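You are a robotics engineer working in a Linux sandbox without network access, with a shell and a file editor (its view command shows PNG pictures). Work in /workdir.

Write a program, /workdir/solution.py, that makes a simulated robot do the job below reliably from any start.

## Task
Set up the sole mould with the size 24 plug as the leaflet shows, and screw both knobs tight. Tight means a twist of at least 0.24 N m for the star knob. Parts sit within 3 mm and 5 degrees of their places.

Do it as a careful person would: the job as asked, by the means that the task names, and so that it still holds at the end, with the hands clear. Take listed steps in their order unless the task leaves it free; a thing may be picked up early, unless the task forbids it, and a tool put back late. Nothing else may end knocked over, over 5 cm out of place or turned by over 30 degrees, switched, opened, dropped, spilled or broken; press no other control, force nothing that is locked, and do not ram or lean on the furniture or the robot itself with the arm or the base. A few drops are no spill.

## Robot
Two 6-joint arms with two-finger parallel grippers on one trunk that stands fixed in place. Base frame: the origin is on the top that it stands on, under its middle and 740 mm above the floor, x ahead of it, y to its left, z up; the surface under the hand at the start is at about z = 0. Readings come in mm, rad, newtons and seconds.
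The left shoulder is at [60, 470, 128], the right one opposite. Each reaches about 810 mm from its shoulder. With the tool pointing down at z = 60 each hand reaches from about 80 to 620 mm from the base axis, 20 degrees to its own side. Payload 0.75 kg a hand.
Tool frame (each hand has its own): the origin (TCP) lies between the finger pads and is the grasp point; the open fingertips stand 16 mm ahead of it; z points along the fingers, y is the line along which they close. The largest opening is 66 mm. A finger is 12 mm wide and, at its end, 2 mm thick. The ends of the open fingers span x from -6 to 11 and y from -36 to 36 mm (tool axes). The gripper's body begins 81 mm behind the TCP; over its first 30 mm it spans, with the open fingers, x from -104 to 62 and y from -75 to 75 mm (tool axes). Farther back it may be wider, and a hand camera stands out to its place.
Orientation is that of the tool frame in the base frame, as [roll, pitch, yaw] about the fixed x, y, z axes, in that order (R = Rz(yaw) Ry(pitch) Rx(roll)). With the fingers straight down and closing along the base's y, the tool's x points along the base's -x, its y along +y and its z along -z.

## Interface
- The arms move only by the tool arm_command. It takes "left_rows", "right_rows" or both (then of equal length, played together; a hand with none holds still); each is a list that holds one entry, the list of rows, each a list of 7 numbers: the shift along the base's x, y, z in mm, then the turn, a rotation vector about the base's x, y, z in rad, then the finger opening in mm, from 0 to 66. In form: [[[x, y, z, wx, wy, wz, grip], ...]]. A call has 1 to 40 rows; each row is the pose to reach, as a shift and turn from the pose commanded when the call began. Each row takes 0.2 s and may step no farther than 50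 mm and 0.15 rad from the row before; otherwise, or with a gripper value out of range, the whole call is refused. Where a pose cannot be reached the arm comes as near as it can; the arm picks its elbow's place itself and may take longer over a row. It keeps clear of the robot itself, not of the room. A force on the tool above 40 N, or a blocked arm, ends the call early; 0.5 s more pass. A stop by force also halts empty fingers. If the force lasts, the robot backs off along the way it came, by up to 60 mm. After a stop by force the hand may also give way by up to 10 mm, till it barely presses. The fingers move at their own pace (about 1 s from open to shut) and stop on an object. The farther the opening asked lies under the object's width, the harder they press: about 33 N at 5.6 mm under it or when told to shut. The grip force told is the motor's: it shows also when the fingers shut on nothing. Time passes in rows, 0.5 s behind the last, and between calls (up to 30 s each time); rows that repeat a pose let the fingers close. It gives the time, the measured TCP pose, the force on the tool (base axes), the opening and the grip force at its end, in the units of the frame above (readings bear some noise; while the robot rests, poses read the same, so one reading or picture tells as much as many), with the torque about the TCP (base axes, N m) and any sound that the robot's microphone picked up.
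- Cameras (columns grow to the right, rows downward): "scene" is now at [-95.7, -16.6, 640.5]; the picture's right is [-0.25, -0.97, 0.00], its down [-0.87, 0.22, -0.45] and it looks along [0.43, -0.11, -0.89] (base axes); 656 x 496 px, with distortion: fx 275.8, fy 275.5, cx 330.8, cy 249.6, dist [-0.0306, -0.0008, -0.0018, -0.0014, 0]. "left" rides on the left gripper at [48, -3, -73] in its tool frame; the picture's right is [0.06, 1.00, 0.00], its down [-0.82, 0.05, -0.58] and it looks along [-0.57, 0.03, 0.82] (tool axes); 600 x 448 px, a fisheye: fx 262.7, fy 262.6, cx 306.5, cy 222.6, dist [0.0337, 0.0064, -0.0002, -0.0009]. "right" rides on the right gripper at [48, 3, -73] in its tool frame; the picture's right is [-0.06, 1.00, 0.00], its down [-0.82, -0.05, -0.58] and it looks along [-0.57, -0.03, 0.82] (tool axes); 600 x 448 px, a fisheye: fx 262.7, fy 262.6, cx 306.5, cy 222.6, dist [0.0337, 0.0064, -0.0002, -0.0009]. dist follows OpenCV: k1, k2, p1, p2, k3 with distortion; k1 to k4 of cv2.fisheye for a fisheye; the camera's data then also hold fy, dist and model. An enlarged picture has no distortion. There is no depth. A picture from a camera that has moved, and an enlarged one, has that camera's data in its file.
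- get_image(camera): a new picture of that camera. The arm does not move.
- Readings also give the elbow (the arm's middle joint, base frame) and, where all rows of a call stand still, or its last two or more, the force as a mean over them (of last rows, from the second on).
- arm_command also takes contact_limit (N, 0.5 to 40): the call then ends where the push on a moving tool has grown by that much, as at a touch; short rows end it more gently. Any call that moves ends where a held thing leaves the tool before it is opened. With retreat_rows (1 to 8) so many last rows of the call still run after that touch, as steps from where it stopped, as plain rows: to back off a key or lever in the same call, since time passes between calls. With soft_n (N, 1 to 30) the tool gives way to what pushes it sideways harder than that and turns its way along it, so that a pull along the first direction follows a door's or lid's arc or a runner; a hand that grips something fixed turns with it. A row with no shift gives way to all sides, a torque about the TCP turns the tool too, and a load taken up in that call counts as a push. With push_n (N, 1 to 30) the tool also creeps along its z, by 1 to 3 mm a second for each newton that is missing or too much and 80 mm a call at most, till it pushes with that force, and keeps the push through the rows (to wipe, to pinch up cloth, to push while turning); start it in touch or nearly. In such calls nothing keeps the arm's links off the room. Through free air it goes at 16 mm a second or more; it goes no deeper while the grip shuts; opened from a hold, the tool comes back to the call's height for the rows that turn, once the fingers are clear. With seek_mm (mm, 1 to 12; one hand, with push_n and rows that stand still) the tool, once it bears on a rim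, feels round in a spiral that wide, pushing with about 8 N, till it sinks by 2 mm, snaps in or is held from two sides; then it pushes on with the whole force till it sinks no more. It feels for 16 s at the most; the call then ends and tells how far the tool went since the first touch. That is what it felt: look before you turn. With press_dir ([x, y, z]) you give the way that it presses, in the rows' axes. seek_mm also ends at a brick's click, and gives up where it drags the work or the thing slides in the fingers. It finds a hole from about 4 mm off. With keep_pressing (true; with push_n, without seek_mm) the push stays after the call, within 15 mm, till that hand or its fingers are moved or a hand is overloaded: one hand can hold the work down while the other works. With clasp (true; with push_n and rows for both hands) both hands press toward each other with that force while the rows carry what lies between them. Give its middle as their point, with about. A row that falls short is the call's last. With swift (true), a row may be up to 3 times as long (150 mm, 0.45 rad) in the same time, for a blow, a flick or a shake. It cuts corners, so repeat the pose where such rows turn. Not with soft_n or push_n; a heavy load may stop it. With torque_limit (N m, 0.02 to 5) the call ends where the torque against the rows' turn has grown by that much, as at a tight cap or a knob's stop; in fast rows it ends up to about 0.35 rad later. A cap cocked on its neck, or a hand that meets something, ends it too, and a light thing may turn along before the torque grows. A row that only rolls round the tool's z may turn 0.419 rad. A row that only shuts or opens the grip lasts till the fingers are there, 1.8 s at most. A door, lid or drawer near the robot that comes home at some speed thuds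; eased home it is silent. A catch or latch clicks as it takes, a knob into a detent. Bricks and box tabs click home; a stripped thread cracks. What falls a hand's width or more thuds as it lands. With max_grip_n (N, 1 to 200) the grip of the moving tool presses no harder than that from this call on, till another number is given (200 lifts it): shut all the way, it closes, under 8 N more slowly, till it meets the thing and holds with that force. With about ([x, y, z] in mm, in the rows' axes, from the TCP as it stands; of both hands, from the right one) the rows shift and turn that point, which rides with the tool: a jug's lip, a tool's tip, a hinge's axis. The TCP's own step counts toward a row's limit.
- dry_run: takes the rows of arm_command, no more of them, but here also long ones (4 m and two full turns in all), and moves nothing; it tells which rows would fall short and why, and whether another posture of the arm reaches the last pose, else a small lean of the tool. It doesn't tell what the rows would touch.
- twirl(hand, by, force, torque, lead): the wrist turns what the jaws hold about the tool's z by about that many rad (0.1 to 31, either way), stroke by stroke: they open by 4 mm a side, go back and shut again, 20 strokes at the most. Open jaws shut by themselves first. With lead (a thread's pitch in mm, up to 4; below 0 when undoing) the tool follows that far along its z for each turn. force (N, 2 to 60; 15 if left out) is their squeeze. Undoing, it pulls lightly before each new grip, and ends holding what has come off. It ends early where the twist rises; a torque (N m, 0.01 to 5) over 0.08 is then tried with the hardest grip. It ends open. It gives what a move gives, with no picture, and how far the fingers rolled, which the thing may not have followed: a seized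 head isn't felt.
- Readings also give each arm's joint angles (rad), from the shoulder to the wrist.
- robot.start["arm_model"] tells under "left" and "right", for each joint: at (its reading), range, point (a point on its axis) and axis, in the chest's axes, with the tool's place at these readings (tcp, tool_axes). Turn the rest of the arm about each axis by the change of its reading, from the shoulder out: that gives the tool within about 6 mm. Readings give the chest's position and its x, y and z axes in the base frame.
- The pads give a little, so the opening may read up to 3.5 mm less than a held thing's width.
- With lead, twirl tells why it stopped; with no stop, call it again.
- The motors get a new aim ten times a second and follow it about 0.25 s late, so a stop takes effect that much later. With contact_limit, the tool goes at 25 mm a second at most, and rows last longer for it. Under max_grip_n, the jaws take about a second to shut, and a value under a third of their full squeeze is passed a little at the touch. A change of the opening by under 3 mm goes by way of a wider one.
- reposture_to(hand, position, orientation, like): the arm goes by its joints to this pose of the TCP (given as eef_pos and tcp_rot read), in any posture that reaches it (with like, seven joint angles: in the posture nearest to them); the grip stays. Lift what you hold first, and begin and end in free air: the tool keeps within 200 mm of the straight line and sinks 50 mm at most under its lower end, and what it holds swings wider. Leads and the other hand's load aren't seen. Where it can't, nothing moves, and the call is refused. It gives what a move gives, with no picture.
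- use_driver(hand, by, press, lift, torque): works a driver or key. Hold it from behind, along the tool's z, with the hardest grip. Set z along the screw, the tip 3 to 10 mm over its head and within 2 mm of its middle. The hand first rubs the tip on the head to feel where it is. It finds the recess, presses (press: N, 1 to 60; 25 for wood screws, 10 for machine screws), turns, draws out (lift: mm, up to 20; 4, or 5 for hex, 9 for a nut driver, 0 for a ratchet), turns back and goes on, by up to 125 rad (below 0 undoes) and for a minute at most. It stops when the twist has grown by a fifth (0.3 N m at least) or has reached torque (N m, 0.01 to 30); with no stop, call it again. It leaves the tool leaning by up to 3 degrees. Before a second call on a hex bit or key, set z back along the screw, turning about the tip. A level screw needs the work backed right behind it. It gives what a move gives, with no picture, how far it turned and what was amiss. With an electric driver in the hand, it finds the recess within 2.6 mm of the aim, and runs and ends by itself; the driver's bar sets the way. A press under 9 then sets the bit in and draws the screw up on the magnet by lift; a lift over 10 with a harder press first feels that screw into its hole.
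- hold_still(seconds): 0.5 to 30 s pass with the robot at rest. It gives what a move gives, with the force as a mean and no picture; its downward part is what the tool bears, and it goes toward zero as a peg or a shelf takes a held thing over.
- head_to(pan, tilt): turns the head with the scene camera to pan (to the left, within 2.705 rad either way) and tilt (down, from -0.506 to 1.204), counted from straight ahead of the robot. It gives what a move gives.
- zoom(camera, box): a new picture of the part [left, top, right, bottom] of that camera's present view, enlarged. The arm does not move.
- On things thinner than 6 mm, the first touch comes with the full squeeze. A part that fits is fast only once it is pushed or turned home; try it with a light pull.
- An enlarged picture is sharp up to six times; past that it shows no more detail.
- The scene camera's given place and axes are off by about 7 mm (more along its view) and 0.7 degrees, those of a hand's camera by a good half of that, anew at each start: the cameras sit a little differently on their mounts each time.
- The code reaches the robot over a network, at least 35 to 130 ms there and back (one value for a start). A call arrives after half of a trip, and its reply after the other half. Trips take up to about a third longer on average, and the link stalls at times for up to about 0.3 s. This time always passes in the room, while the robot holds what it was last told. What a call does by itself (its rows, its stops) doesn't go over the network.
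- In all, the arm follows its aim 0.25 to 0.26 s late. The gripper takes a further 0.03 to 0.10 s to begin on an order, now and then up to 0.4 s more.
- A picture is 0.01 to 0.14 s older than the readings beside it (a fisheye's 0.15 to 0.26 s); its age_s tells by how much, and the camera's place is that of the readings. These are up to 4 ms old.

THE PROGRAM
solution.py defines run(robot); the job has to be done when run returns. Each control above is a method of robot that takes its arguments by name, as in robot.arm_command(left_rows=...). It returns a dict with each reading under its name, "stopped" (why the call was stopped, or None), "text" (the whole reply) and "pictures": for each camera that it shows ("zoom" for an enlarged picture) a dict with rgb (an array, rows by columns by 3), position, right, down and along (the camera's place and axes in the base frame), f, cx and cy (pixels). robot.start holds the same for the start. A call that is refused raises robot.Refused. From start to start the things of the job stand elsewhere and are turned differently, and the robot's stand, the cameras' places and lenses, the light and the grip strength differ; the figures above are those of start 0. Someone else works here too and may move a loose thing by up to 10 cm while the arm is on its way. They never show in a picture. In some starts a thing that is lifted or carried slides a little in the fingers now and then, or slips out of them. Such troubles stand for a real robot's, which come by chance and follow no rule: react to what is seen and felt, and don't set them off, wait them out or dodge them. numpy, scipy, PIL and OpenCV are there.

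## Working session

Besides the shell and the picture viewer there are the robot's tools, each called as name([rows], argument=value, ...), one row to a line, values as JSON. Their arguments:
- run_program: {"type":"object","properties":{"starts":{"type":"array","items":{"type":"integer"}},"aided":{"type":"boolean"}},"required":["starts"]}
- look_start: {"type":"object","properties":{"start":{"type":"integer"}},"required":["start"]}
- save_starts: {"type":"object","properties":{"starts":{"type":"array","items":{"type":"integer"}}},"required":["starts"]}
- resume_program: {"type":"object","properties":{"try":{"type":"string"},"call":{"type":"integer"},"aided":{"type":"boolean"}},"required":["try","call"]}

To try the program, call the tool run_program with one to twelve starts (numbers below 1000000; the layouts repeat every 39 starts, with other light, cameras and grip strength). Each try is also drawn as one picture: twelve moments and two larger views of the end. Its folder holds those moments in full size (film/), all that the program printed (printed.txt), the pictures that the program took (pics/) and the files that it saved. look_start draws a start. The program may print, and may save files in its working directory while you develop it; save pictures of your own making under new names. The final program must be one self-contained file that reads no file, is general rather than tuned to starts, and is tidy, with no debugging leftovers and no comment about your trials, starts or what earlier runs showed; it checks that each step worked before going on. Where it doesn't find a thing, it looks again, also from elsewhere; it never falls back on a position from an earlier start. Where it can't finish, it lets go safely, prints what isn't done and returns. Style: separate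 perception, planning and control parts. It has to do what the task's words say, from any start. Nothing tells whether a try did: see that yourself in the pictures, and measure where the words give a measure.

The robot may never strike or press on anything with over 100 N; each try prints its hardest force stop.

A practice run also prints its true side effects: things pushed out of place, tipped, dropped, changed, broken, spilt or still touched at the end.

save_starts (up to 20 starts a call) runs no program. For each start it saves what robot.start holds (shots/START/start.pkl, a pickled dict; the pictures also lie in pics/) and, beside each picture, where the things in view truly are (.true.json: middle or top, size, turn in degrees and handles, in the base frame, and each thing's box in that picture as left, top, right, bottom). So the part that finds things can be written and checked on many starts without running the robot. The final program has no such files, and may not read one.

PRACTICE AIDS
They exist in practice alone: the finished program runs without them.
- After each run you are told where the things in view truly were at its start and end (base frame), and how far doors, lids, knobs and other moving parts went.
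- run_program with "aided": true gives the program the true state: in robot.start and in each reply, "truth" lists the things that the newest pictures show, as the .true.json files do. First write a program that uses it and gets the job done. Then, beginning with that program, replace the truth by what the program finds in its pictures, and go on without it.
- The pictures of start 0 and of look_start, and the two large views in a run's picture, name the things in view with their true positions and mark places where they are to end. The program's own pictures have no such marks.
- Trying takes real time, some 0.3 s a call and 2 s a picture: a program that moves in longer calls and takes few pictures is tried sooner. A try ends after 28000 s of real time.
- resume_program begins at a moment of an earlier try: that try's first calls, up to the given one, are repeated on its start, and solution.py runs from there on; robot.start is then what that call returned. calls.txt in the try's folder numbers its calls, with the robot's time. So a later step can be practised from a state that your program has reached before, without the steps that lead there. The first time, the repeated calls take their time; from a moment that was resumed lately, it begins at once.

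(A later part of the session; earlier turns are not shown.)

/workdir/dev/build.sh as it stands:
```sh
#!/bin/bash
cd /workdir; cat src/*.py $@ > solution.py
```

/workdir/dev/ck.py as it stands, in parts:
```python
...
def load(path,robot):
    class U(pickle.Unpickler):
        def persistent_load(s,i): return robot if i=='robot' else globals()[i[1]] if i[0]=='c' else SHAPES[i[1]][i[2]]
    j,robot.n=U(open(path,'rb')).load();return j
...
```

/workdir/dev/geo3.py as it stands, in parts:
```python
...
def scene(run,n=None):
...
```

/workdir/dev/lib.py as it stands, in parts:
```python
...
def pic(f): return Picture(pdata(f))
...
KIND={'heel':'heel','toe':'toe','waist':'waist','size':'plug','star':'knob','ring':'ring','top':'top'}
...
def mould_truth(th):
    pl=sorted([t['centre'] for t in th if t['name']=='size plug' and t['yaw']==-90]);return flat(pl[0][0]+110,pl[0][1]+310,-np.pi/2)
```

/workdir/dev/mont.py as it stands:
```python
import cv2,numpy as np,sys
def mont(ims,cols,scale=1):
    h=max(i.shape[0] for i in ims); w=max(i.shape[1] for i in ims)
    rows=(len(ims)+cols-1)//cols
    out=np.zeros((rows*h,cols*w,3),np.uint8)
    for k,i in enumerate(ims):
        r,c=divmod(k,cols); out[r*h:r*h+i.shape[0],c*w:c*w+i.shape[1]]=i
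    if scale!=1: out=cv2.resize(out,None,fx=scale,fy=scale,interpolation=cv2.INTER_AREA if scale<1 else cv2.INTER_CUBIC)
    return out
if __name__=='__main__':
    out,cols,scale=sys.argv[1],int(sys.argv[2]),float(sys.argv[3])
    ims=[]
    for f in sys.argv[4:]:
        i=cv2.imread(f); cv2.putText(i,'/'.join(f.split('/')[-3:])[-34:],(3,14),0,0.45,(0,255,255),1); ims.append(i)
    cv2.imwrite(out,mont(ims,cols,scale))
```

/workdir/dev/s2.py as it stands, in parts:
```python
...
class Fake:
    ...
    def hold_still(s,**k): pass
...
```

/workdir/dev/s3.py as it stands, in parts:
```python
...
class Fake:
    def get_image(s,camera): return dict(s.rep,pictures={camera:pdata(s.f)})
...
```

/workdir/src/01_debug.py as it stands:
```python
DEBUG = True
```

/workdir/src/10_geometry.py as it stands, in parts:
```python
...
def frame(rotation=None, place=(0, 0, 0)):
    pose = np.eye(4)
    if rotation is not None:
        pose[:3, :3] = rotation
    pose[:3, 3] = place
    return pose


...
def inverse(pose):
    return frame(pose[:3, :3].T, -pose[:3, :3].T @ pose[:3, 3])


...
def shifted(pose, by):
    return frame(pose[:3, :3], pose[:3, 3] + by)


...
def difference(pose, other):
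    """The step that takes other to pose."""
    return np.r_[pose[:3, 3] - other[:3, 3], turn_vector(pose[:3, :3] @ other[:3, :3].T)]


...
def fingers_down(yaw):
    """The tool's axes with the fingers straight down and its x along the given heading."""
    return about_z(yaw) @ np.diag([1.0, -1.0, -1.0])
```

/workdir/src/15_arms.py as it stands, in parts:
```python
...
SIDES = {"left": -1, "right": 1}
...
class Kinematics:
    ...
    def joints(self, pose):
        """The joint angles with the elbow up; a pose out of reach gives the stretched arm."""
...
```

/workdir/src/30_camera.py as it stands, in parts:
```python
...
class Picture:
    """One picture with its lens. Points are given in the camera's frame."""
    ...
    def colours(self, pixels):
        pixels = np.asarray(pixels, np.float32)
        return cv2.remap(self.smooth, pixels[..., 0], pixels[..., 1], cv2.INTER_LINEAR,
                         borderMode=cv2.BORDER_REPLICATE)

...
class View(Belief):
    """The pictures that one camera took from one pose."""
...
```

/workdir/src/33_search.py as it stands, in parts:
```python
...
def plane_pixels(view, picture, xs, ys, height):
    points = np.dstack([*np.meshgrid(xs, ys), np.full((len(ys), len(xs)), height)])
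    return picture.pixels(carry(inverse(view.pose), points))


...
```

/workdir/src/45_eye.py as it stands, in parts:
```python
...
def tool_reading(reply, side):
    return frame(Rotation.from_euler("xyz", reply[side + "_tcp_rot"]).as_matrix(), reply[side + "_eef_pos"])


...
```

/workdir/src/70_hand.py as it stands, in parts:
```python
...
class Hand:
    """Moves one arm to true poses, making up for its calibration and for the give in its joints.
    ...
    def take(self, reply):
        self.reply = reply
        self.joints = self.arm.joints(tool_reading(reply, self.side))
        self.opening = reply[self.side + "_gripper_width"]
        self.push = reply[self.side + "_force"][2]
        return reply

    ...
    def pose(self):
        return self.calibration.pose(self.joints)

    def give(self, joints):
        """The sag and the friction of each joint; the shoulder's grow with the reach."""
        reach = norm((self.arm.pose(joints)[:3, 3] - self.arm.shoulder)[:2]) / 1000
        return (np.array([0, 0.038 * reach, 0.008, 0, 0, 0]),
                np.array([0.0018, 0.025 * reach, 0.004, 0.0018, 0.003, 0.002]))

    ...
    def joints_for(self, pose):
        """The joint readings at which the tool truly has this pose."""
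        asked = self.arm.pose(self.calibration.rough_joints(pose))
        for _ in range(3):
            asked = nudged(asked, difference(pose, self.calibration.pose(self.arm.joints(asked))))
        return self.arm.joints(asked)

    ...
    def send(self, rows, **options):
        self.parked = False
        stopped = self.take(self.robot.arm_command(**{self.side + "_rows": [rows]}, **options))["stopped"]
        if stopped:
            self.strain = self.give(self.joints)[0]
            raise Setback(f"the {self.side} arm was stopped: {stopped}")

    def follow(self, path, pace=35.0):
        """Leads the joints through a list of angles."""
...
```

View /workdir/tmp/m.png

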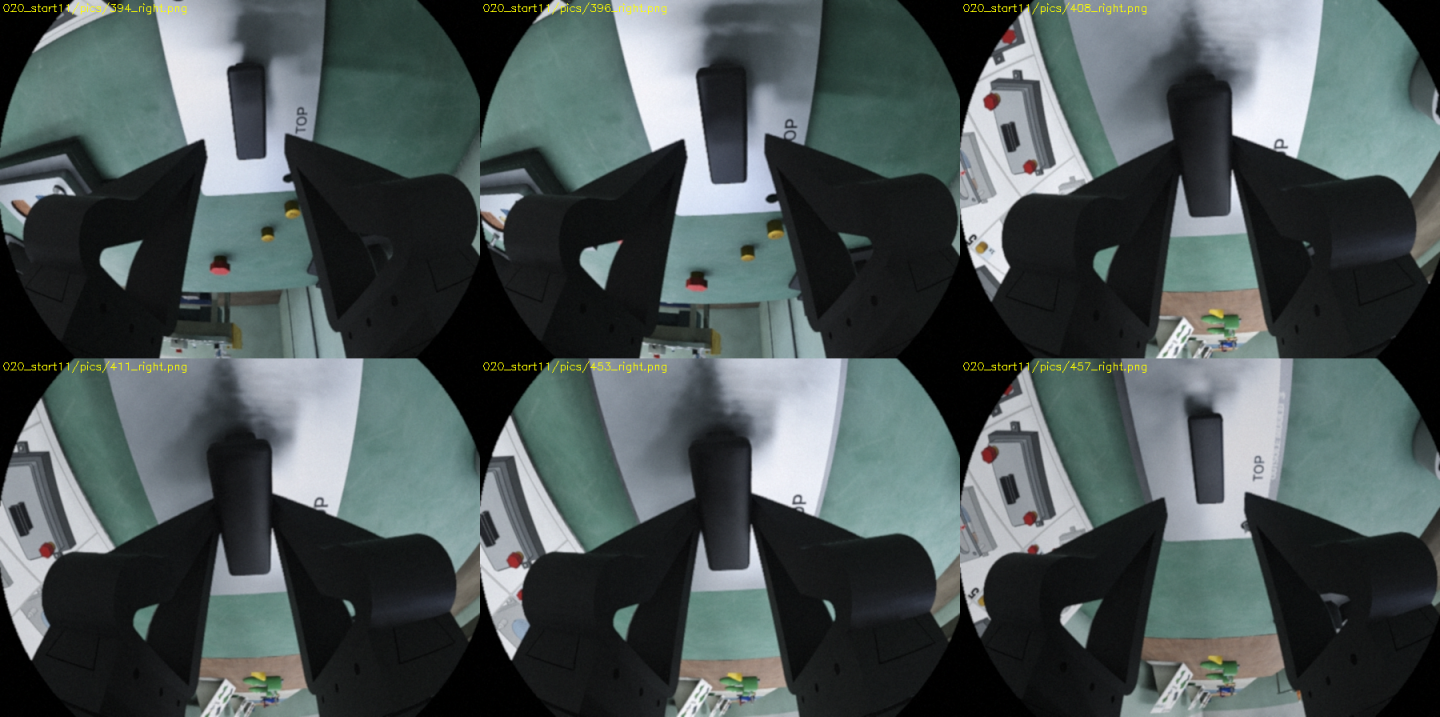

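```bash
cd /workdir; for f in t5 t6 t7; do echo "## $f"; cat dev/$f.py; done; ls runs; grep -n "" runs/020_start0/printed.txt | sed -n 60,130p | cut -c1-150
```

```text
## t5
import pickle
def run(robot):
    np.set_printoptions(precision=1,suppress=True,linewidth=200)
    h=Hand(robot,'right');o=Hand(robot,'left');o.follow([o.joints_for(frame(fingers_down(np.pi),[290,500,300]))]);out=[]
    for P in ([315,10,130],[315,-110,130]):
        B=frame(fingers_down(np.pi),P)
        h.follow([h.joints_for(shifted(B,[0,0,30]))]);h.follow([h.joints_for(B)])
        def log(tag,r):
            out.append((P,tag,tool_reading(r,'right'),np.delete(r['right_joint angles'],2),r['right_force']))
        for k in range(12): log('zero',h.send([[0,0,0,0,0,0,66.]]))
        for k in range(8): log('hold',robot.hold_still(seconds=3.))
        for k in range(12): log('tiny',h.send([[0,0,-.02,0,0,0,66.]]))
        for k in range(20): log('down1',h.send([[0,0,-1,0,0,0,66.]]))
        for k in range(10): log('down1x3',h.send([[0,0,-1,0,0,0,66.]]*3))
        for k in range(10): log('down2cl',h.send([[0,0,-2,0,0,0,66.]],contact_limit=20))
    pickle.dump(out,open('o.pkl','wb'))
    for P,tag,T,q,F in out: print(tag,difference(T,frame(fingers_down(np.pi),P))*[1,1,1,1000,1000,1000],q*1000,F)
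## t6
def run(robot):
    np.set_printoptions(precision=1,suppress=True,linewidth=200)
    hs=[Hand(robot,s) for s in SIDES]
    for h in hs: h.follow([h.joints_for(frame(fingers_down(np.pi),[290,-500*SIDES[h.side],300]))])
    for h in hs:
        sg=SIDES[h.side]
        for r,z in ((500,170),(300,170)):
            P=h.arm.shoulder*[1,1,0]+[r*np.cos(1.1*sg if r>400 else .5*sg),r*np.sin(1.1*sg if r>400 else .5*sg),z];B=frame(fingers_down(np.pi),P)
            h.follow([h.joints_for(B)])
            h.take(robot.reposture_to(hand=h.side,position=list(map(float,P)),orientation=list(map(float,Rotation.from_matrix(B[:3,:3]).as_euler('xyz')))))
            C=B;q0=h.arm.joints(B);A=np.array([.02,.04,.03,.02,.02,.02]);prev=q0;E=[]
            for k in range(8):
                q=q0+A*(-1)**k*(1+.02*k);rows=[[*map(float,difference(h.arm.pose(prev+(q-prev)*min(1,(i+1)/4)),C)),66.] for i in range(6)]
                r_=h.send(rows);C=h.arm.pose(q);prev=q;E.append((np.delete(r_[h.side+'_joint angles'],2)-q)*1000)
            E=np.array(E);print(h.side[0],r,'sag',E.mean(0),'f',(E[1::2].mean(0)-E[::2].mean(0))/2)
        h.follow([h.joints_for(frame(fingers_down(np.pi),[290,-500*sg,300]))])
## t7
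def run(robot):
    np.set_printoptions(precision=1,suppress=True,linewidth=200)
    global DEBUG;DEBUG=False
    rng=np.random.default_rng(0)
    h=Hand(robot,'right');o=Hand(robot,'left');o.follow([o.joints_for(frame(fingers_down(np.pi),[290,500,300]))])
    for P in ([315,10,150],[315,-110,150],[200,-300,150]):
        B=frame(fingers_down(np.pi),P);E={}
        for k in range(6):
            h.follow([h.joints_for(shifted(B,[-60,-80,50]))]);h.follow([h.joints_for(B)]);T=B
            def step(tag,T):
                h.go(T);E.setdefault(tag,[]).append(np.r_[difference(h.pose,T)*[1,1,1,1000,1000,1000],h.push])
            E.setdefault('route',[]).append(np.r_[difference(h.pose,T)*[1,1,1,1000,1000,1000],h.push])
            T=shifted(B,[*rng.normal(0,2,2),-35]);step('down35',T);step('fix1',T);step('fix2',T);step('fix3',T)
            T=shifted(T,[*rng.normal(0,1,2),0]);step('side',T);step('fix4',T)
            for i in range(3): T=shifted(T,[0,0,-3]);step('down3',T)
            T=shifted(T,[0,0,5]);step('up5',T)
        for k,v in E.items(): print(P,k,'mean',np.mean(v,0),'sd',np.std(v,0))
002_start1
004_start5
005_start5
006_start10
006_start3
006_start9
007_start6
008_start6
009_start24
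009_start7
010_start6
011_start0
011_start1
011_start10
011_start11
011_start2
011_start3
011_start4
011_start5
011_start6
011_start7
011_start8
011_start9
012_start6
013_start6
014_start11
015_start11
016_start11
017_start11
018_start1
018_start2
018_start3
018_start4
019_start11
020_start0
020_start11
020_start8
60:    home_in 6 [-0.7  0.3  0.   0.   0.1 -0.1] -1.3
61:  held 0.94 [-0.1 -0.1  0.2  0.3 -0.1  0.1]
62:  settle 1 [ 0.1  0.3  0.4 -0.   0.  -0.1] ring 0.96/111 mould 0.89/177 waist 0.96/89
63:  hover [-0.   0.3  0.  -0.1  0.3 -0.1]
64:    sink 7.0 -1.3
65:    sink 7.3 -1.3
66:    sink 5.3 -1.5
67:    sink 2.7 -0.6
68:    sink 1.5 -2.3
69:    sink -0.4 -1.6
70:  held 0.93 [ 0.1 -0.  -0.   0.   0.1  0. ]
71:  settle 1 [-0.1 -0.1  0.2 -0.  -0.  -0. ] ring 0.97/105 mould 0.88/169 waist 0.96/89
72:ENTERED [-0.2  0.6  2.9  0.4 -0.5  0.1] F [0.7, 0.7, -1.6]
73:    sink 1.9 -1.6
74:    sink 1.8 1.0
75:    sink 1.8 2.3
76:    sink 1.8 5.5
77:  held 0.92 [-0. -0.  0.  0. -0.  0.]
78:  settle 1 [ 0.  -0.1 -0.  -0.  -0.  -0. ] ring 0.97/107 mould 0.88/170 waist 0.98/89
79:STUCK [-0.   0.7  2.9  0.6 -0.6  0.3] F [0.0, -2.3, 5.5]
80:    home_in 1 [1.1 0.9 0.5 0.4 0.1 0.1] -2.0
81:    home_in 2 [-0.8 -0.8 -1.6 -0.2 -0.   0.1] -0.5
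82:    home_in 3 [ 0.4  0.6  0.9  0.  -0.   0.1] -1.7
83:    home_in 4 [ 0.5 -0.2  0.1 -0.  -0.1 -0.1] -1.3
84:  held 0.93 [-0.1 -0.   0.1  0.2 -0.   0.1]
85:  settle 1 [-0.  -0.   0.  -0.  -0.  -0.1] ring 0.98/110 mould 0.90/178 waist 0.98/89
86:  hover [ 1.2  0.1  0.  -0.1 -0.1 -0.2]
87:    home_in 1 [-1.  -0.3  1.6  0.3  0.1  0.2] -1.8
88:    home_in 2 [-0.8  0.   3.9  0.   0.1 -0.1] 0.1
89:    home_in 3 [ 1.5  0.7 -0.6  0.1 -0.2 -0. ] -1.4
90:    home_in 4 [-0.5 -0.5 -2.4 -0.1  0.2 -0.1] -2.9
91:    home_in 5 [ 0.1 -0.8 -1.9 -0.2 -0.1 -0. ] -0.7
92:    home_in 6 [-0.4 -0.7 -1.2 -0.2  0.   0.2] -1.6
93:  held 0.94 [ 0.   0.  -0.   0.1  0.1 -0. ]
94:  settle 1 [-0.1 -0.1 -0.2 -0.  -0.  -0. ] ring 0.96/111 mould 0.90/180 waist 0.98/89
95:  hover [ 0.4 -0.5 -1.1 -0.1  0.1  0.1]
96:    sink 8.1 -1.6
97:    sink 3.4 -0.4
98:    sink 0.8 -2.9
99:  held 0.92 [ 0.   0.  -0.  -0.1 -0.  -0. ]
100:  settle 1 [ 0.1  0.1  0.1 -0.  -0.  -0. ] ring 0.96/97 mould 0.89/175 waist 0.98/89
101:ENTERED [-1.1 -1.5  4.6 -0.2  0.1 -0.1] F [-1.5, -2.7, -2.9]
102:    sink 3.6 -2.9
103:    sink 1.7 -0.8
104:    sink 1.4 -1.2
105:    sink 1.3 3.3
106:    sink 1.3 1.6
107:    sink 1.3 6.4
108:  held 0.93 [ 0.   0.  -0.  -0.3  0.1 -0.1]
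109:  settle 1 [ 0.2 -0.2  0.1 -0.  -0.  -0. ] ring 0.96/102 mould 0.90/169 waist 0.98/89
110:STUCK [-0.2  0.6  2.6  0.4  0.2  0.3] F [0.1, 2.1, 6.4]
111:    home_in 1 [-0.8  0.5  3.9  0.1 -0.   0.4] -1.1
112:    home_in 2 [ 0.5  1.1  1.8  0.3 -0.2 -0.2] -2.9
113:    home_in 3 [ 0.2  0.3 -1.1 -0.1  0.2  0.4] -0.5
114:  held 0.94 [-0.1 -0.   0.1  0.1 -0.1  0. ]
115:  settle 1 [-0.1  0.  -0.1 -0.   0.  -0. ] ring 0.94/115 mould 0.88/179 waist 0.98/89
116:  hover [ 1.1  0.1 -1.2 -0.3  0.2  0.3]
117:    home_in 1 [-0.1 -1.1 -3.3 -0.3  0.1 -0.1] -1.2
118:    home_in 2 [-0.9  0.6  1.5  0.3 -0.   0.1] -0.7
119:    home_in 3 [ 0.1 -1.   1.3 -0.  -0.  -0.2] -1.3
120:    home_in 4 [ 0.3  0.1  0.5  0.1 -0.   0.1] -1.7
121:  held 0.93 [0.  0.  0.  0.1 0.  0. ]
122:  settle 1 [-0.1  0.1  0.1  0.   0.  -0. ] ring 0.95/111 mould 0.90/178 waist 0.97/89
123:  hover [0.9 0.2 0.1 0.  0.  0.1]
124:    home_in 1 [ 0.3 -0.8 -2.8 -0.   0.1  0.2] -1.5
125:    home_in 2 [ 0.8 -0.2  0.1 -0.  -0.2 -0.3] -0.4
126:    home_in 3 [-0.2 -0.5 -0.2 -0.   0.1 -0. ] -0.7
127:  held 0.94 [ 0.  -0.  -0.   0.1  0.   0. ]
128:  settle 1 [-0.2  0.   0.1 -0.   0.  -0. ] ring 0.96/111 mould 0.90/179 waist 0.97/89
129:  hover [ 0.5 -0.3 -0.3 -0.1  0.1 -0. ]
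130:    sink 7.3 -0.7
```

```bash
cd /workdir; cat > dev/t8.py <<'EOF'
import pickle
def run(robot):
    np.set_printoptions(precision=2,suppress=True,linewidth=200)
    global DEBUG;DEBUG=False
    rng=np.random.default_rng(0);out=[]
    hs=[Hand(robot,s) for s in SIDES]
    for h in hs: h.follow([h.joints_for(frame(fingers_down(np.pi),[290,-450*SIDES[h.side],300]))])
    for h in hs:
        P=np.array([340,20*SIDES[h.side],130.]);B=frame(fingers_down(np.pi+.7*SIDES[h.side]),P)
        h.follow([h.joints_for(shifted(B,[0,0,30]))])
        h.take(robot.reposture_to(hand=h.side,position=list(map(float,P)),orientation=list(map(float,Rotation.from_matrix(B[:3,:3]).as_euler('xyz')))))
        c=h.arm.joints(B);q0=h.joints.copy()
        for k in range(70):
            s,f=h.give(h.joints);q=h.joints.copy()
            size=rng.choice([.002,.005,.012])
            d=rng.choice([-1,0,1],6)*size*rng.uniform(.5,1.5,6)
            d=np.where(abs(q+d-q0)>.02,-d,d)
            lead=q+d-s+np.sign(d)*f;relax=q+d-s
            still=rng.choice([2,5])
            C=h.arm.pose(c)
            cs=[c+(lead-c)*.5]+[lead]*(1+still)+[relax]*3
            h.send([[*map(float,difference(h.arm.pose(x),C)),66.] for x in cs]);c=relax
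            rec=dict(side=h.side,q=q,d=d,lead=lead,relax=relax,still=still,q1=h.joints.copy(),F=h.reply[h.side+'_force'])
            if k%7==0:
                T=tool_reading(h.reply,h.side);cam=Picture(robot.get_image(camera=h.side)['pictures'][h.side]).reported
                r=robot.hold_still(seconds=1.);T2=tool_reading(r,h.side);h.take(r)
                print(h.side[0],'cam',difference(inverse(T)@cam,h.eye.nominal)*[1,1,1,1e3,1e3,1e3],'drift',difference(T2,T)*[1,1,1,1e3,1e3,1e3])
            out.append(rec)
        h.follow([h.joints_for(frame(fingers_down(np.pi),[290,-450*SIDES[h.side],300]))])
    pickle.dump(out,open('o.pkl','wb'))
EOF
dev/build.sh dev/t8.py
```

```text
(no output)
```

run_program(starts=[0], aided=true)

```text
start 0: the program ran to its end; ended at 380 s after 188 calls; force stops 0; side effects: none; picture: runs/021_start0/film.png
truly, at the start (base frame, mm): heel insert middle [117.0, -73.0, 8.0], turned -141.0 degrees; waist insert middle [257.0, 147.0, 8.0], turned 8.0 degrees; toe insert middle [79.0, 221.0, 8.0], turned 75.0 degrees; size plug middle [126.0, -267.0, 8.0], turned -141.0 degrees; ring plate middle [437.0, 267.0, 7.0], turned -6.0 degrees; top plate middle [338.0, -398.0, 22.0], turned -77.0 degrees; star knob middle [135.0, -171.0, 14.0], turned -150.0 degrees; star knob middle [184.0, -254.0, 14.0], turned -93.0 degrees; mould leaflet middle [512.0, -33.0, 133.0], turned -90.0 degrees; size plug middle [155.0, -380.0, 8.0], turned -90.0 degrees; size plug middle [210.0, -410.0, 8.0], turned -90.0 degrees
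truly, at the end (base frame, mm): heel insert middle [117.0, -73.0, 8.0], turned -141.0 degrees; waist insert middle [257.0, 147.0, 8.0], turned 8.0 degrees; toe insert middle [79.0, 221.0, 8.0], turned 75.0 degrees; size plug middle [126.0, -267.0, 8.0], turned -141.0 degrees; ring plate middle [437.0, 267.0, 7.0], turned -6.0 degrees; top plate middle [338.0, -398.0, 22.0], turned -77.0 degrees; star knob middle [135.0, -171.0, 14.0], turned -150.0 degrees; star knob middle [184.0, -254.0, 14.0], turned -93.0 degrees; size plug middle [210.0, -410.0, 8.0], turned -90.0 degrees; size plug middle [155.0, -380.0, 8.0], turned -90.0 degrees; sealed wax tin middle [545.0, -470.0, 30.0], turned -78.0 degrees
l cam [-0.71  0.26  0.2   0.21 -0.9  -1.01] drift [0.  0.  0.1 0.  0.  0. ]
l cam [-1.01  0.16  0.03  0.8   0.64 -1.05] drift [0.  0.  0.1 0.  0.  0. ]
l cam [-0.6   0.32 -0.11  1.97 -0.76 -1.25] drift [ 0.   0.  -0.2  0.   0.   0. ]
l cam [-0.76  0.29  0.13  1.06 -0.86 -1.95] drift [0.  0.  0.3 0.  0.  0. ]
l cam [-0.88  0.41 -0.03  1.21 -0.95 -0.33] drift [ 0.    0.    0.1  -1.41 -0.11  0.08]
l cam [-0.8  -0.08 -0.16  1.65  0.39 -2.15] drift [-0.1  0.1 -0.4  0.   0.   0. ]
l cam [-0.62  0.18  0.05  1.31 -1.29 -0.35] drift [ 0.   -0.1   0.1  -1.29 -1.53 -0.  ]
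l cam [-0.84  0.49  0.    0.84 -1.3  -1.01] drift [ 0.1  -0.1   0.2  -1.25 -1.56  0.  ]
l cam [-0.82 -0.09  0.05  1.45  0.   -1.54] drift [ 0.  -0.1  0.2  0.   0.   0. ]
l cam [-0.67  0.2   0.18  1.44 -0.66  0.  ] drift [0.  0.1 0.4 0.  0.  0. ]
r cam [ 0.28  0.26 -0.48 -0.07  1.55 -0.8 ] drift [0.1 0.  0.4 0.  0.  0. ]
r cam [ 0.12  0.08 -0.07 -1.58 -0.21 -1.39] drift [ 0.   0.  -0.1  0.   0.   0. ]
r cam [ 0.11  0.47 -0.18 -0.99  0.73 -1.08] drift [0.  0.1 0.  0.  0.  0. ]
r cam [ 0.15  0.48  0.1   0.6  -0.26 -1.02] drift [0.  0.  0.1 0.  0.  0. ]
r cam [ 0.1   0.25 -0.25 -0.56  0.1  -0.34] drift [0. 0. 0. 0. 0. 0.]
r cam [ 0.12  0.45  0.12 -0.32  1.23 -0.64] drift [-0.1  -0.1   0.   -1.27  1.55 -0.  ]
r cam [-0.12 -0.03 -0.04 -0.01  0.29 -1.45] drift [ 0.  -0.1  0.1  0.   0.   0. ]
r cam [ 0.06  0.36 -0.16 -0.89 -0.34 -0.77] drift [ 0.    0.1   0.1   0.66 -0.75 -0.  ]
r cam [ 0.36  0.44 -0.01 -1.07  0.37 -0.68] drift [ 0.  -0.1  0.1  0.   0.   0. ]
r cam [ 0.15  0.36  0.25 -1.7   0.19 -0.05] drift [ 0.    0.    0.    2.16  0.51 -1.29]
```

```bash
cd /workdir; cat > dev/a8.py <<'EOF'
import pickle,numpy as np,sys
np.set_printoptions(precision=2,suppress=True,linewidth=170)
o=pickle.load(open(sys.argv[1],'rb'))
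for side in('left','right'):
    R=[r for r in o if r['side']==side][3:]
    d=np.array([r['d'] for r in R])*1e3;mv=np.array([r['q1']-r['q'] for r in R])*1e3;e=np.array([r['lead']-r['q1'] for r in R])*1e3;st=np.array([r['still'] for r in R])
    for j in range(6):
        z=d[:,j]==0
        s='%s j%d stuck sd %.2f |'%(side[0],j,mv[z,j].std())
        for sg in(1,-1):
            m=np.sign(d[:,j])==sg
            s+=' e%+d %.1f sd %.2f'%(sg,e[m,j].mean(),e[m,j].std())
        m=~z;A=np.c_[np.ones(m.sum()),np.sign(d[m,j]),d[m,j]*(st[m]==2),d[m,j]*(st[m]==5)]
        x,res,_,_=np.linalg.lstsq(A,e[m,j],rcond=None);print(s,'| fit',x,'res %.2f'%np.sqrt(res[0]/(m.sum()-4)))
    if side=='left':
        for j in(1,):
            i=np.argsort(d[:,j]);print(np.c_[d[i,j],mv[i,j],st[i]][d[i,j]!=0].T.round(1))
EOF
python3 dev/a8.py runs/021_start0/o.pkl
```

```text
l j0 stuck sd 0.23 | e+1 2.4 sd 1.53 e-1 -1.0 sd 1.30 | fit [ 0.67  2.66 -0.11 -0.12] res 1.37
l j1 stuck sd 3.27 | e+1 -8.6 sd 4.56 e-1 -34.7 sd 6.07 | fit [-21.61  12.53   0.11   0.03] res 5.54
l j2 stuck sd 15.19 | e+1 -8.4 sd 11.97 e-1 -10.7 sd 13.92 | fit [-9.7   3.22 -0.1  -0.55] res 13.48
l j3 stuck sd 1.17 | e+1 2.1 sd 1.52 e-1 -2.2 sd 1.57 | fit [-0.08  1.71  0.04  0.09] res 1.57
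l j4 stuck sd 7.81 | e+1 2.7 sd 6.84 e-1 -1.7 sd 9.43 | fit [ 0.57  1.87  0.2  -0.17] res 8.45
l j5 stuck sd 0.85 | e+1 2.1 sd 2.36 e-1 -2.1 sd 1.95 | fit [-0.    2.3   0.   -0.08] res 2.22
[[-17.5 -16.7 -16.1 -13.6 -13.3 -13.2 -11.8  -7.5  -7.4  -6.2  -4.9  -3.7  -2.9  -2.8  -2.6  -2.4  -2.1  -1.7  -1.3   1.4   1.8   2.1   2.2   2.2   2.9   3.3   3.3
    3.4   4.3   4.6   5.3   5.5   5.9   6.5   9.3   9.7   9.8  11.   11.   12.9  14.1  15.9]
 [ -8.6 -21.8 -25.4 -14.3 -13.  -18.4  -3.7  -7.4  -0.9  -3.9   0.9 -11.    0.2  -0.9  -0.2  -8.4 -17.4  -3.3   0.1   0.7   2.2   9.6  -4.2   1.5   5.6   4.    8.1
    1.3   3.7  11.3  13.3   3.2  11.7  10.6   3.9  13.    3.4  22.7  13.   11.6  13.3  15.7]
 [  5.    2.    5.    2.    5.    2.    2.    2.    5.    2.    2.    5.    5.    2.    2.    5.    5.    2.    5.    2.    5.    2.    5.    2.    5.    2.    5.
    5.    2.    5.    2.    2.    5.    5.    5.    5.    5.    5.    2.    2.    2.    2. ]]
r j0 stuck sd 0.49 | e+1 1.6 sd 1.28 e-1 -2.2 sd 1.87 | fit [-0.26  1.95  0.02 -0.05] res 1.67
r j1 stuck sd 3.07 | e+1 -8.0 sd 7.20 e-1 -36.7 sd 5.10 | fit [-22.38  11.91   0.43   0.31] res 6.43
r j2 stuck sd 9.14 | e+1 -1.3 sd 8.24 e-1 -19.0 sd 8.25 | fit [-9.98 11.78 -0.37 -0.53] res 8.41
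r j3 stuck sd 1.02 | e+1 0.8 sd 1.75 e-1 -2.7 sd 2.05 | fit [-1.06  1.8   0.05 -0.07] res 1.93
r j4 stuck sd 7.03 | e+1 4.9 sd 6.44 e-1 0.8 sd 4.82 | fit [ 2.73  2.15 -0.11  0.05] res 5.94
r j5 stuck sd 1.74 | e+1 2.9 sd 2.76 e-1 -1.3 sd 2.10 | fit [ 0.75  2.45  0.04 -0.1 ] res 2.54
```

```bash
cd /workdir; cat > dev/t9.py <<'EOF'
import pickle
def run(robot):
    np.set_printoptions(precision=2,suppress=True,linewidth=200)
    global DEBUG;DEBUG=False
    rng=np.random.default_rng(0);out=[]
    h=Hand(robot,'left')
    P=h.arm.shoulder*[1,1,0]+[520*np.cos(.2),-520*np.sin(.2),65];B=frame(fingers_down(np.pi+.3),P)
    h.follow([h.joints_for(shifted(B,[-100,0,100]))]);h.follow([h.joints_for(B)])
    def rp(c):
        T=h.arm.pose(c);h.take(robot.reposture_to(hand=h.side,position=list(map(float,T[:3,3])),orientation=list(map(float,Rotation.from_matrix(T[:3,:3]).as_euler('xyz')))))
    q0=h.arm.joints(B);s,f=h.give(q0);print(q0,s,f)
    for mode in('repost','rows3','rows8','cl','swift'):
        rp(q0-s);c=q0-s;E=[];t0=h.reply['time_s']
        for k in range(20):
            sg=(-1)**k*np.array([1,1,-1,1,1,1]);lead=q0-s+sg*(f+.006+.002*rng.random(6))
            if mode=='repost': rp(lead)
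            else: h.send([[*map(float,difference(h.arm.pose(lead),h.arm.pose(c))),66.]]*(8 if mode=='rows8' else 3),**({'contact_limit':30} if mode=='cl' else {'swift':True} if mode=='swift' else {}))
            c=lead;E.append(np.r_[(h.joints-lead)*1e3,(np.delete(h.reply['left_joint angles'],2)-lead)*1e3,difference(tool_reading(h.reply,'left'),h.arm.pose(lead))[:3]])
        E=np.array(E[2:]);print(mode,'t %.1f'%((h.reply['time_s']-t0)/20),'sd',np.sqrt((E[::2].var(0,ddof=1)+E[1::2].var(0,ddof=1))/2),'\n  f',(E[1::2].mean(0)-E[::2].mean(0))[:6]/2,'sag',E.mean(0)[:6])
EOF
dev/build.sh dev/t9.py
```

```text
(no output)
```

run_program(starts=[0], aided=true)

```text
start 0: the program crashed; ended at 5 s after 2 calls; force stops 1, the hardest at 40 N; side effects: none; picture: runs/022_start0/film.png
truly, at the start (base frame, mm): heel insert middle [117.0, -73.0, 8.0], turned -141.0 degrees; waist insert middle [257.0, 147.0, 8.0], turned 8.0 degrees; toe insert middle [79.0, 221.0, 8.0], turned 75.0 degrees; size plug middle [126.0, -267.0, 8.0], turned -141.0 degrees; ring plate middle [437.0, 267.0, 7.0], turned -6.0 degrees; top plate middle [338.0, -398.0, 22.0], turned -77.0 degrees; star knob middle [135.0, -171.0, 14.0], turned -150.0 degrees; star knob middle [184.0, -254.0, 14.0], turned -93.0 degrees; mould leaflet middle [512.0, -33.0, 133.0], turned -90.0 degrees; size plug middle [155.0, -380.0, 8.0], turned -90.0 degrees; size plug middle [210.0, -410.0, 8.0], turned -90.0 degrees
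truly, at the end (base frame, mm): heel insert middle [117.0, -73.0, 8.0], turned -141.0 degrees; waist insert middle [257.0, 147.0, 8.0], turned 8.0 degrees; toe insert middle [79.0, 221.0, 8.0], turned 75.0 degrees; size plug middle [126.0, -267.0, 8.0], turned -141.0 degrees; ring plate middle [437.0, 267.0, 7.0], turned -6.0 degrees; top plate middle [338.0, -398.0, 22.0], turned -77.0 degrees; star knob middle [135.0, -171.0, 14.0], turned -150.0 degrees; star knob middle [184.0, -254.0, 14.0], turned -93.0 degrees; mould leaflet middle [512.0, -33.0, 133.0], turned -90.0 degrees; size plug middle [155.0, -380.0, 8.0], turned -90.0 degrees; size plug middle [210.0, -410.0, 8.0], turned -90.0 degrees
Traceback (most recent call last):
  File "solution.py", line 1499, in run
    h.follow([h.joints_for(shifted(B,[-100,0,100]))]);h.follow([h.joints_for(B)])
                                                      ~~~~~~~~^^^^^^^^^^^^^^^^^^^
  File "solution.py", line 1371, in follow
    self.send(rows)
    ~~~~~~~~~^^^^^^
  File "solution.py", line 1361, in send
    raise Setback(f"the {self.side} arm was stopped: {stopped}")
<run_path>.Setback: the left arm was stopped: stopped in row 6 (left hand): the force on the tool passed its limit at 40 N (the readings are from after the stop); the commanded pose is now the measured one
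```

View /workdir/runs/022_start0/film.png

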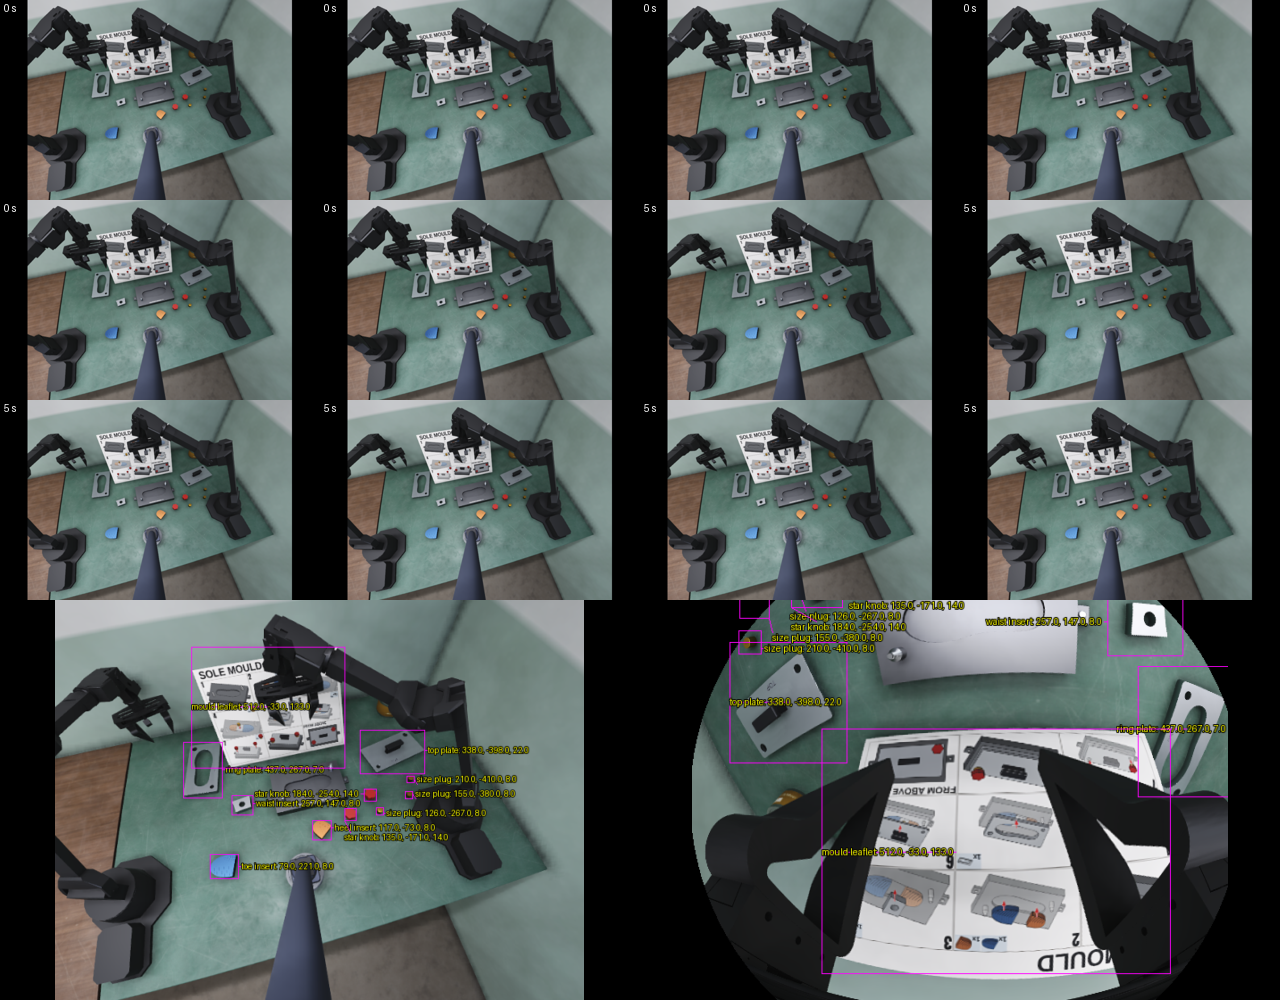

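```bash
cd /workdir; cat dev/wall.py; cat dev/p1.py; cat runs/022_start0/calls.txt
```

```text
from lib import *
ims=[]
for s in (0,1,3,6,11,15,26,29,37,9,20,30):
    f=glob.glob(f'shots/{s}/pics/*scene.png')[0];p=pic(f);v=View([p],p.reported)
    th=json.load(open(f.replace('.png','.true.json')));th=th if isinstance(th,list) else th.get('things',th)
    try: M=mould_truth(th)[:2,3]
    except Exception as e: M=(0,0)
    xs=np.arange(-300,900,3.);ys=np.arange(-900,900,3.)
    im=p.colours(plane_pixels(v,p,xs,ys,0)).astype(np.uint8).transpose(1,0,2)[::-1,::-1,::-1].copy()
    for y in (-700,-650,-600): c=int((897-y)/3);cv2.line(im,(c,0),(c,60),(0,0,255));cv2.line(im,(c,280),(c,400),(0,0,255))
    cv2.putText(im,f'{s} {M}',(5,15),0,.5,(0,0,255));ims.append(im[:,200:])
cv2.imwrite('tmp/m.png',mont(ims,4))
from lib import *
import lib,time
cv2.setNumThreads(1)
class R:
    Refused=KeyError
    def dry_run(s,**k): return {'text':'every row'}
for s in map(int,sys.argv[1:]):
    r=R();r.start=pickle.load(open(f'shots/{s}/start.pkl','rb'));th=json.load(open(f'shots/{s}/pics/000_scene.true.json'))['things']
    j=Job(r);S=j.scene;S.bare=lambda p:1;T=truths(th)
    try: M=mould_truth(th)
    except: continue
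    S.things=[Thing(k,p) for k,p in T]+[Thing('mould',M)]+[Thing('leaflet',flat(*t['centre'][:2],np.radians(t['yaw']+90))@flat(-84,0)) for t in th if 'leaf' in t['name']]
    out=[];t0=time.time()
    for kind,post in[(k,0) for k in('heel','toe','waist','plug','ring','top')]+[('knob',0),('knob',1)]:
        c=[t for t in S.all(kind) if not t.seated and (kind!='plug' or abs(yaw_of(t.pose)+np.pi/2)>1e-6)]
        if not c: out.append(kind+'?');continue
        seats=[M@SEATS[kind]] if kind!='knob' else [M@flat(*POSTS[post],k*np.pi/6,PLATES_TOP) for k in range(12)]
        txt=kind
        for _ in range(3):
            ms=[m for m in(j.planner.transfer(t,seats) for t in c) if m]
            if not ms: txt+=' NONE';break
            m=min(ms,key=lambda m:m.cost);txt+=' %s%.1f/%.2f'%(m.hand.side[0],m.cost,m.grasp.tilt);m.thing.pose=m.goal;c=[m.thing]
            if m.final: m.thing.seated=True;break
            txt+='>(%d,%d)'%tuple(m.goal[:2,3])
        out.append(txt)
    print(s,'%.0fs'%(time.time()-t0),' | '.join(out).replace('/0.00',''),flush=True)
1 3.2 s arm_command
2 4.8 s arm_command
```

```bash
cd /workdir; export OMP_NUM_THREADS=1 OPENBLAS_NUM_THREADS=1; cat > dev/wall2.py <<'EOF'
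from lib import *
ims=[];far=[]
for s in range(39):
    f=glob.glob(f'shots/{s}/pics/*scene.png')[0];p=pic(f);v=View([p],p.reported)
    th=json.load(open(f.replace('.png','.true.json')))['things']
    try: M=mould_truth(th)[:2,3]
    except Exception as e: M=(0,0)
    far.append((s,max((t['centre'][0],t['name'][:5]) for t in th if t['name'].split()[0] in KIND),[t['centre'][0] for t in th if 'leaf' in t['name']],M[0]))
    if s not in (0,1,3,6,11,15,26,29,37,9,20,30,16,19,33,2): continue
    xs=np.arange(350,900,3.);ys=np.arange(-800,800,3.)
    im=p.colours(plane_pixels(v,p,xs,ys,0)).astype(np.uint8).transpose(1,0,2)[::-1,::-1,::-1].copy()
    for x in (550,600,650,700): c=int((899-x)/3);cv2.line(im,(0,c),(40,c),(0,0,255));cv2.line(im,(490,c),(533,c),(0,0,255))
    cv2.putText(im,f'{s} {M}',(5,15),0,.5,(0,0,255));ims.append(im)
cv2.imwrite('tmp/m.png',mont(ims,3));print(sorted(far,key=lambda f:-f[1][0])[:14])
EOF
python3 dev/wall2.py
```

```text
[(13, (547.0, 'ring '), [634.0], np.float64(365.0)), (24, (544.0, 'ring '), [569.0], np.float64(315.0)), (30, (540.0, 'ring '), [571.0], np.float64(365.0)), (18, (533.0, 'ring '), [631.0], np.float64(365.0)), (25, (532.0, 'ring '), [634.0], np.float64(365.0)), (33, (520.0, 'ring '), [634.0], np.float64(365.0)), (22, (516.0, 'ring '), [596.0], np.float64(365.0)), (15, (508.0, 'ring '), [573.0], np.float64(365.0)), (27, (501.0, 'size '), [548.0], np.float64(315.0)), (5, (500.0, 'ring '), [], np.float64(365.0)), (1, (487.0, 'star '), [634.0], np.float64(365.0)), (12, (487.0, 'waist'), [634.0], np.float64(365.0)), (19, (487.0, 'star '), [631.0], np.float64(365.0)), (2, (483.0, 'star '), [634.0], np.float64(365.0))]
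```

View /workdir/tmp/m.png

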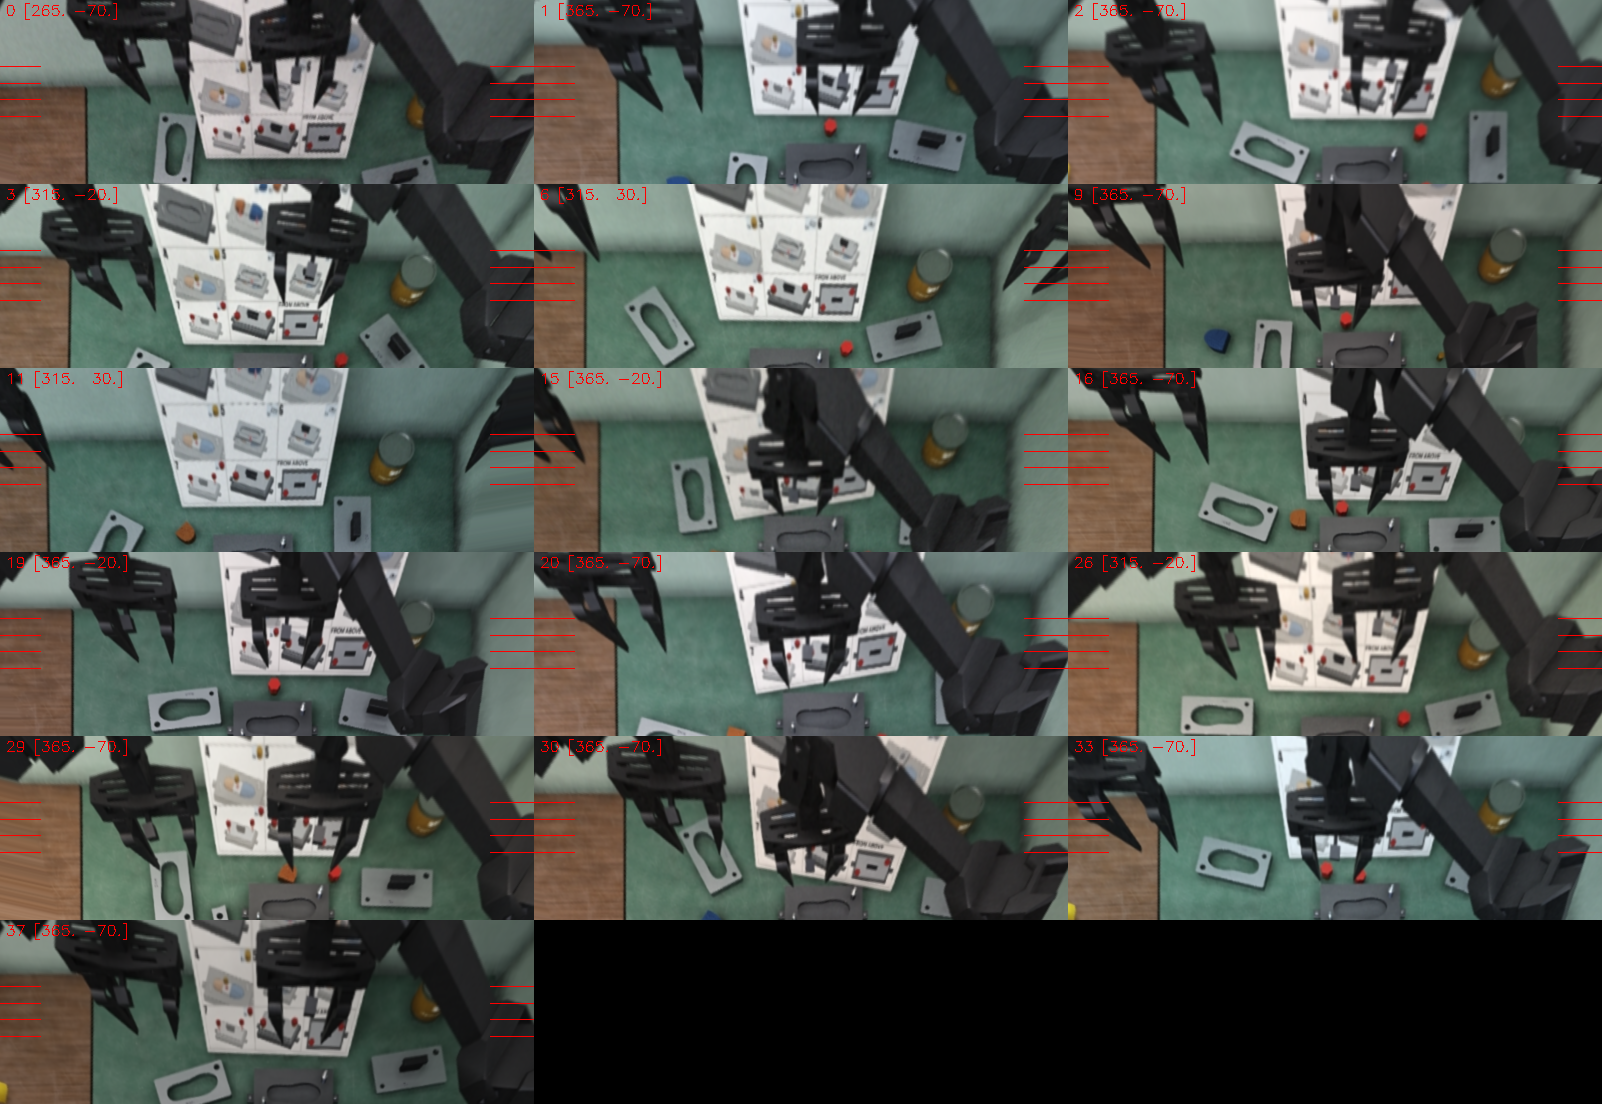

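```bash
cd /workdir; sed -i 's/\[520\*np.cos(.2),-520\*np.sin(.2),65\];B=frame(fingers_down(np.pi+.3),P)/[520,0,65];B=frame(fingers_down(np.pi),P)/' dev/t9.py; dev/build.sh dev/t9.py
```

```text
(no output)
```

run_program(starts=[2], aided=true)

```text
start 2: the program ran to its end; ended at 151 s after 107 calls; force stops 0; side effects: none; picture: runs/023_start2/film.png
truly, at the start (base frame, mm): heel insert middle [168.0, 269.0, 8.0], turned 59.0 degrees; waist insert middle [74.0, 322.0, 8.0], turned -78.0 degrees; toe insert middle [206.0, 134.0, 8.0], turned -176.0 degrees; size plug middle [207.0, -328.0, 8.0], turned 72.0 degrees; ring plate middle [429.0, 199.0, 7.0], turned 67.0 degrees; top plate middle [448.0, -440.0, 22.0], turned 180.0 degrees; star knob middle [316.0, -252.0, 14.0], turned 174.0 degrees; star knob middle [483.0, -237.0, 14.0], turned 114.0 degrees; mould leaflet middle [634.0, -70.0, 133.0], turned -90.0 degrees; size plug middle [255.0, -380.0, 8.0], turned -90.0 degrees; size plug middle [310.0, -410.0, 8.0], turned -90.0 degrees
truly, at the end (base frame, mm): heel insert middle [168.0, 269.0, 8.0], turned 59.0 degrees; waist insert middle [74.0, 322.0, 8.0], turned -78.0 degrees; toe insert middle [206.0, 134.0, 8.0], turned -176.0 degrees; size plug middle [207.0, -328.0, 8.0], turned 72.0 degrees; ring plate middle [429.0, 199.0, 7.0], turned 67.0 degrees; top plate middle [448.0, -440.0, 22.0], turned 180.0 degrees; star knob middle [316.0, -252.0, 14.0], turned 174.0 degrees; star knob middle [483.0, -237.0, 14.0], turned 114.0 degrees; mould leaflet middle [634.0, -70.0, 133.0], turned -90.0 degrees; size plug middle [255.0, -380.0, 8.0], turned -90.0 degrees; size plug middle [310.0, -410.0, 8.0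], turned -90.0 degrees
[-0.    0.64  1.15 -0.    1.34 -0.  ] [0.   0.02 0.01 0.   0.   0.  ] [0.   0.01 0.   0.   0.   0.  ]
repost t 0.8 sd [1.03 2.15 3.27 1.91 3.38 2.57 1.11 1.91 3.04 1.95 3.44 2.31 0.3  0.27 0.38] 
  f [ 1.4  16.46 -8.42  1.64  5.13  4.25] sag [ 0.5  21.61  6.99 -1.39  0.69  0.03]
rows3 t 1.2 sd [1.58 4.57 7.34 1.17 6.06 1.87 1.62 4.77 7.17 0.92 5.58 2.16 0.75 0.84 1.12] 
  f [ 0.47 15.07 -6.42  1.47  3.94  2.83] sag [ 0.23 20.89 11.61 -0.57 -2.56  0.17]
rows8 t 2.2 sd [1.29 2.72 6.15 1.67 5.36 2.32 1.25 2.61 6.18 1.87 5.06 2.15 0.62 0.73 0.89] 
  f [ 0.37 13.83 -5.26  1.15  2.8   2.71] sag [ 0.08 22.49  6.12 -1.24  0.18  0.24]
cl t 1.7 sd [ 1.35  5.81 10.68  1.84  6.47  3.35  1.42  5.45  9.84  2.23  5.88  3.16  1.31  0.87  0.6 ] 
  f [ 1.54 15.13 -6.74  2.6   4.4   2.  ] sag [ 0.89 20.32  7.08  0.3   2.17  0.34]
swift t 1.2 sd [2.09 3.15 6.32 0.97 4.94 2.39 2.24 2.89 5.88 0.77 4.82 2.32 0.8  1.08 0.87] 
  f [ 0.76 15.13 -8.03  1.16  5.23  3.48] sag [ 1.   21.57  7.59 -0.69 -0.21  0.57]
```

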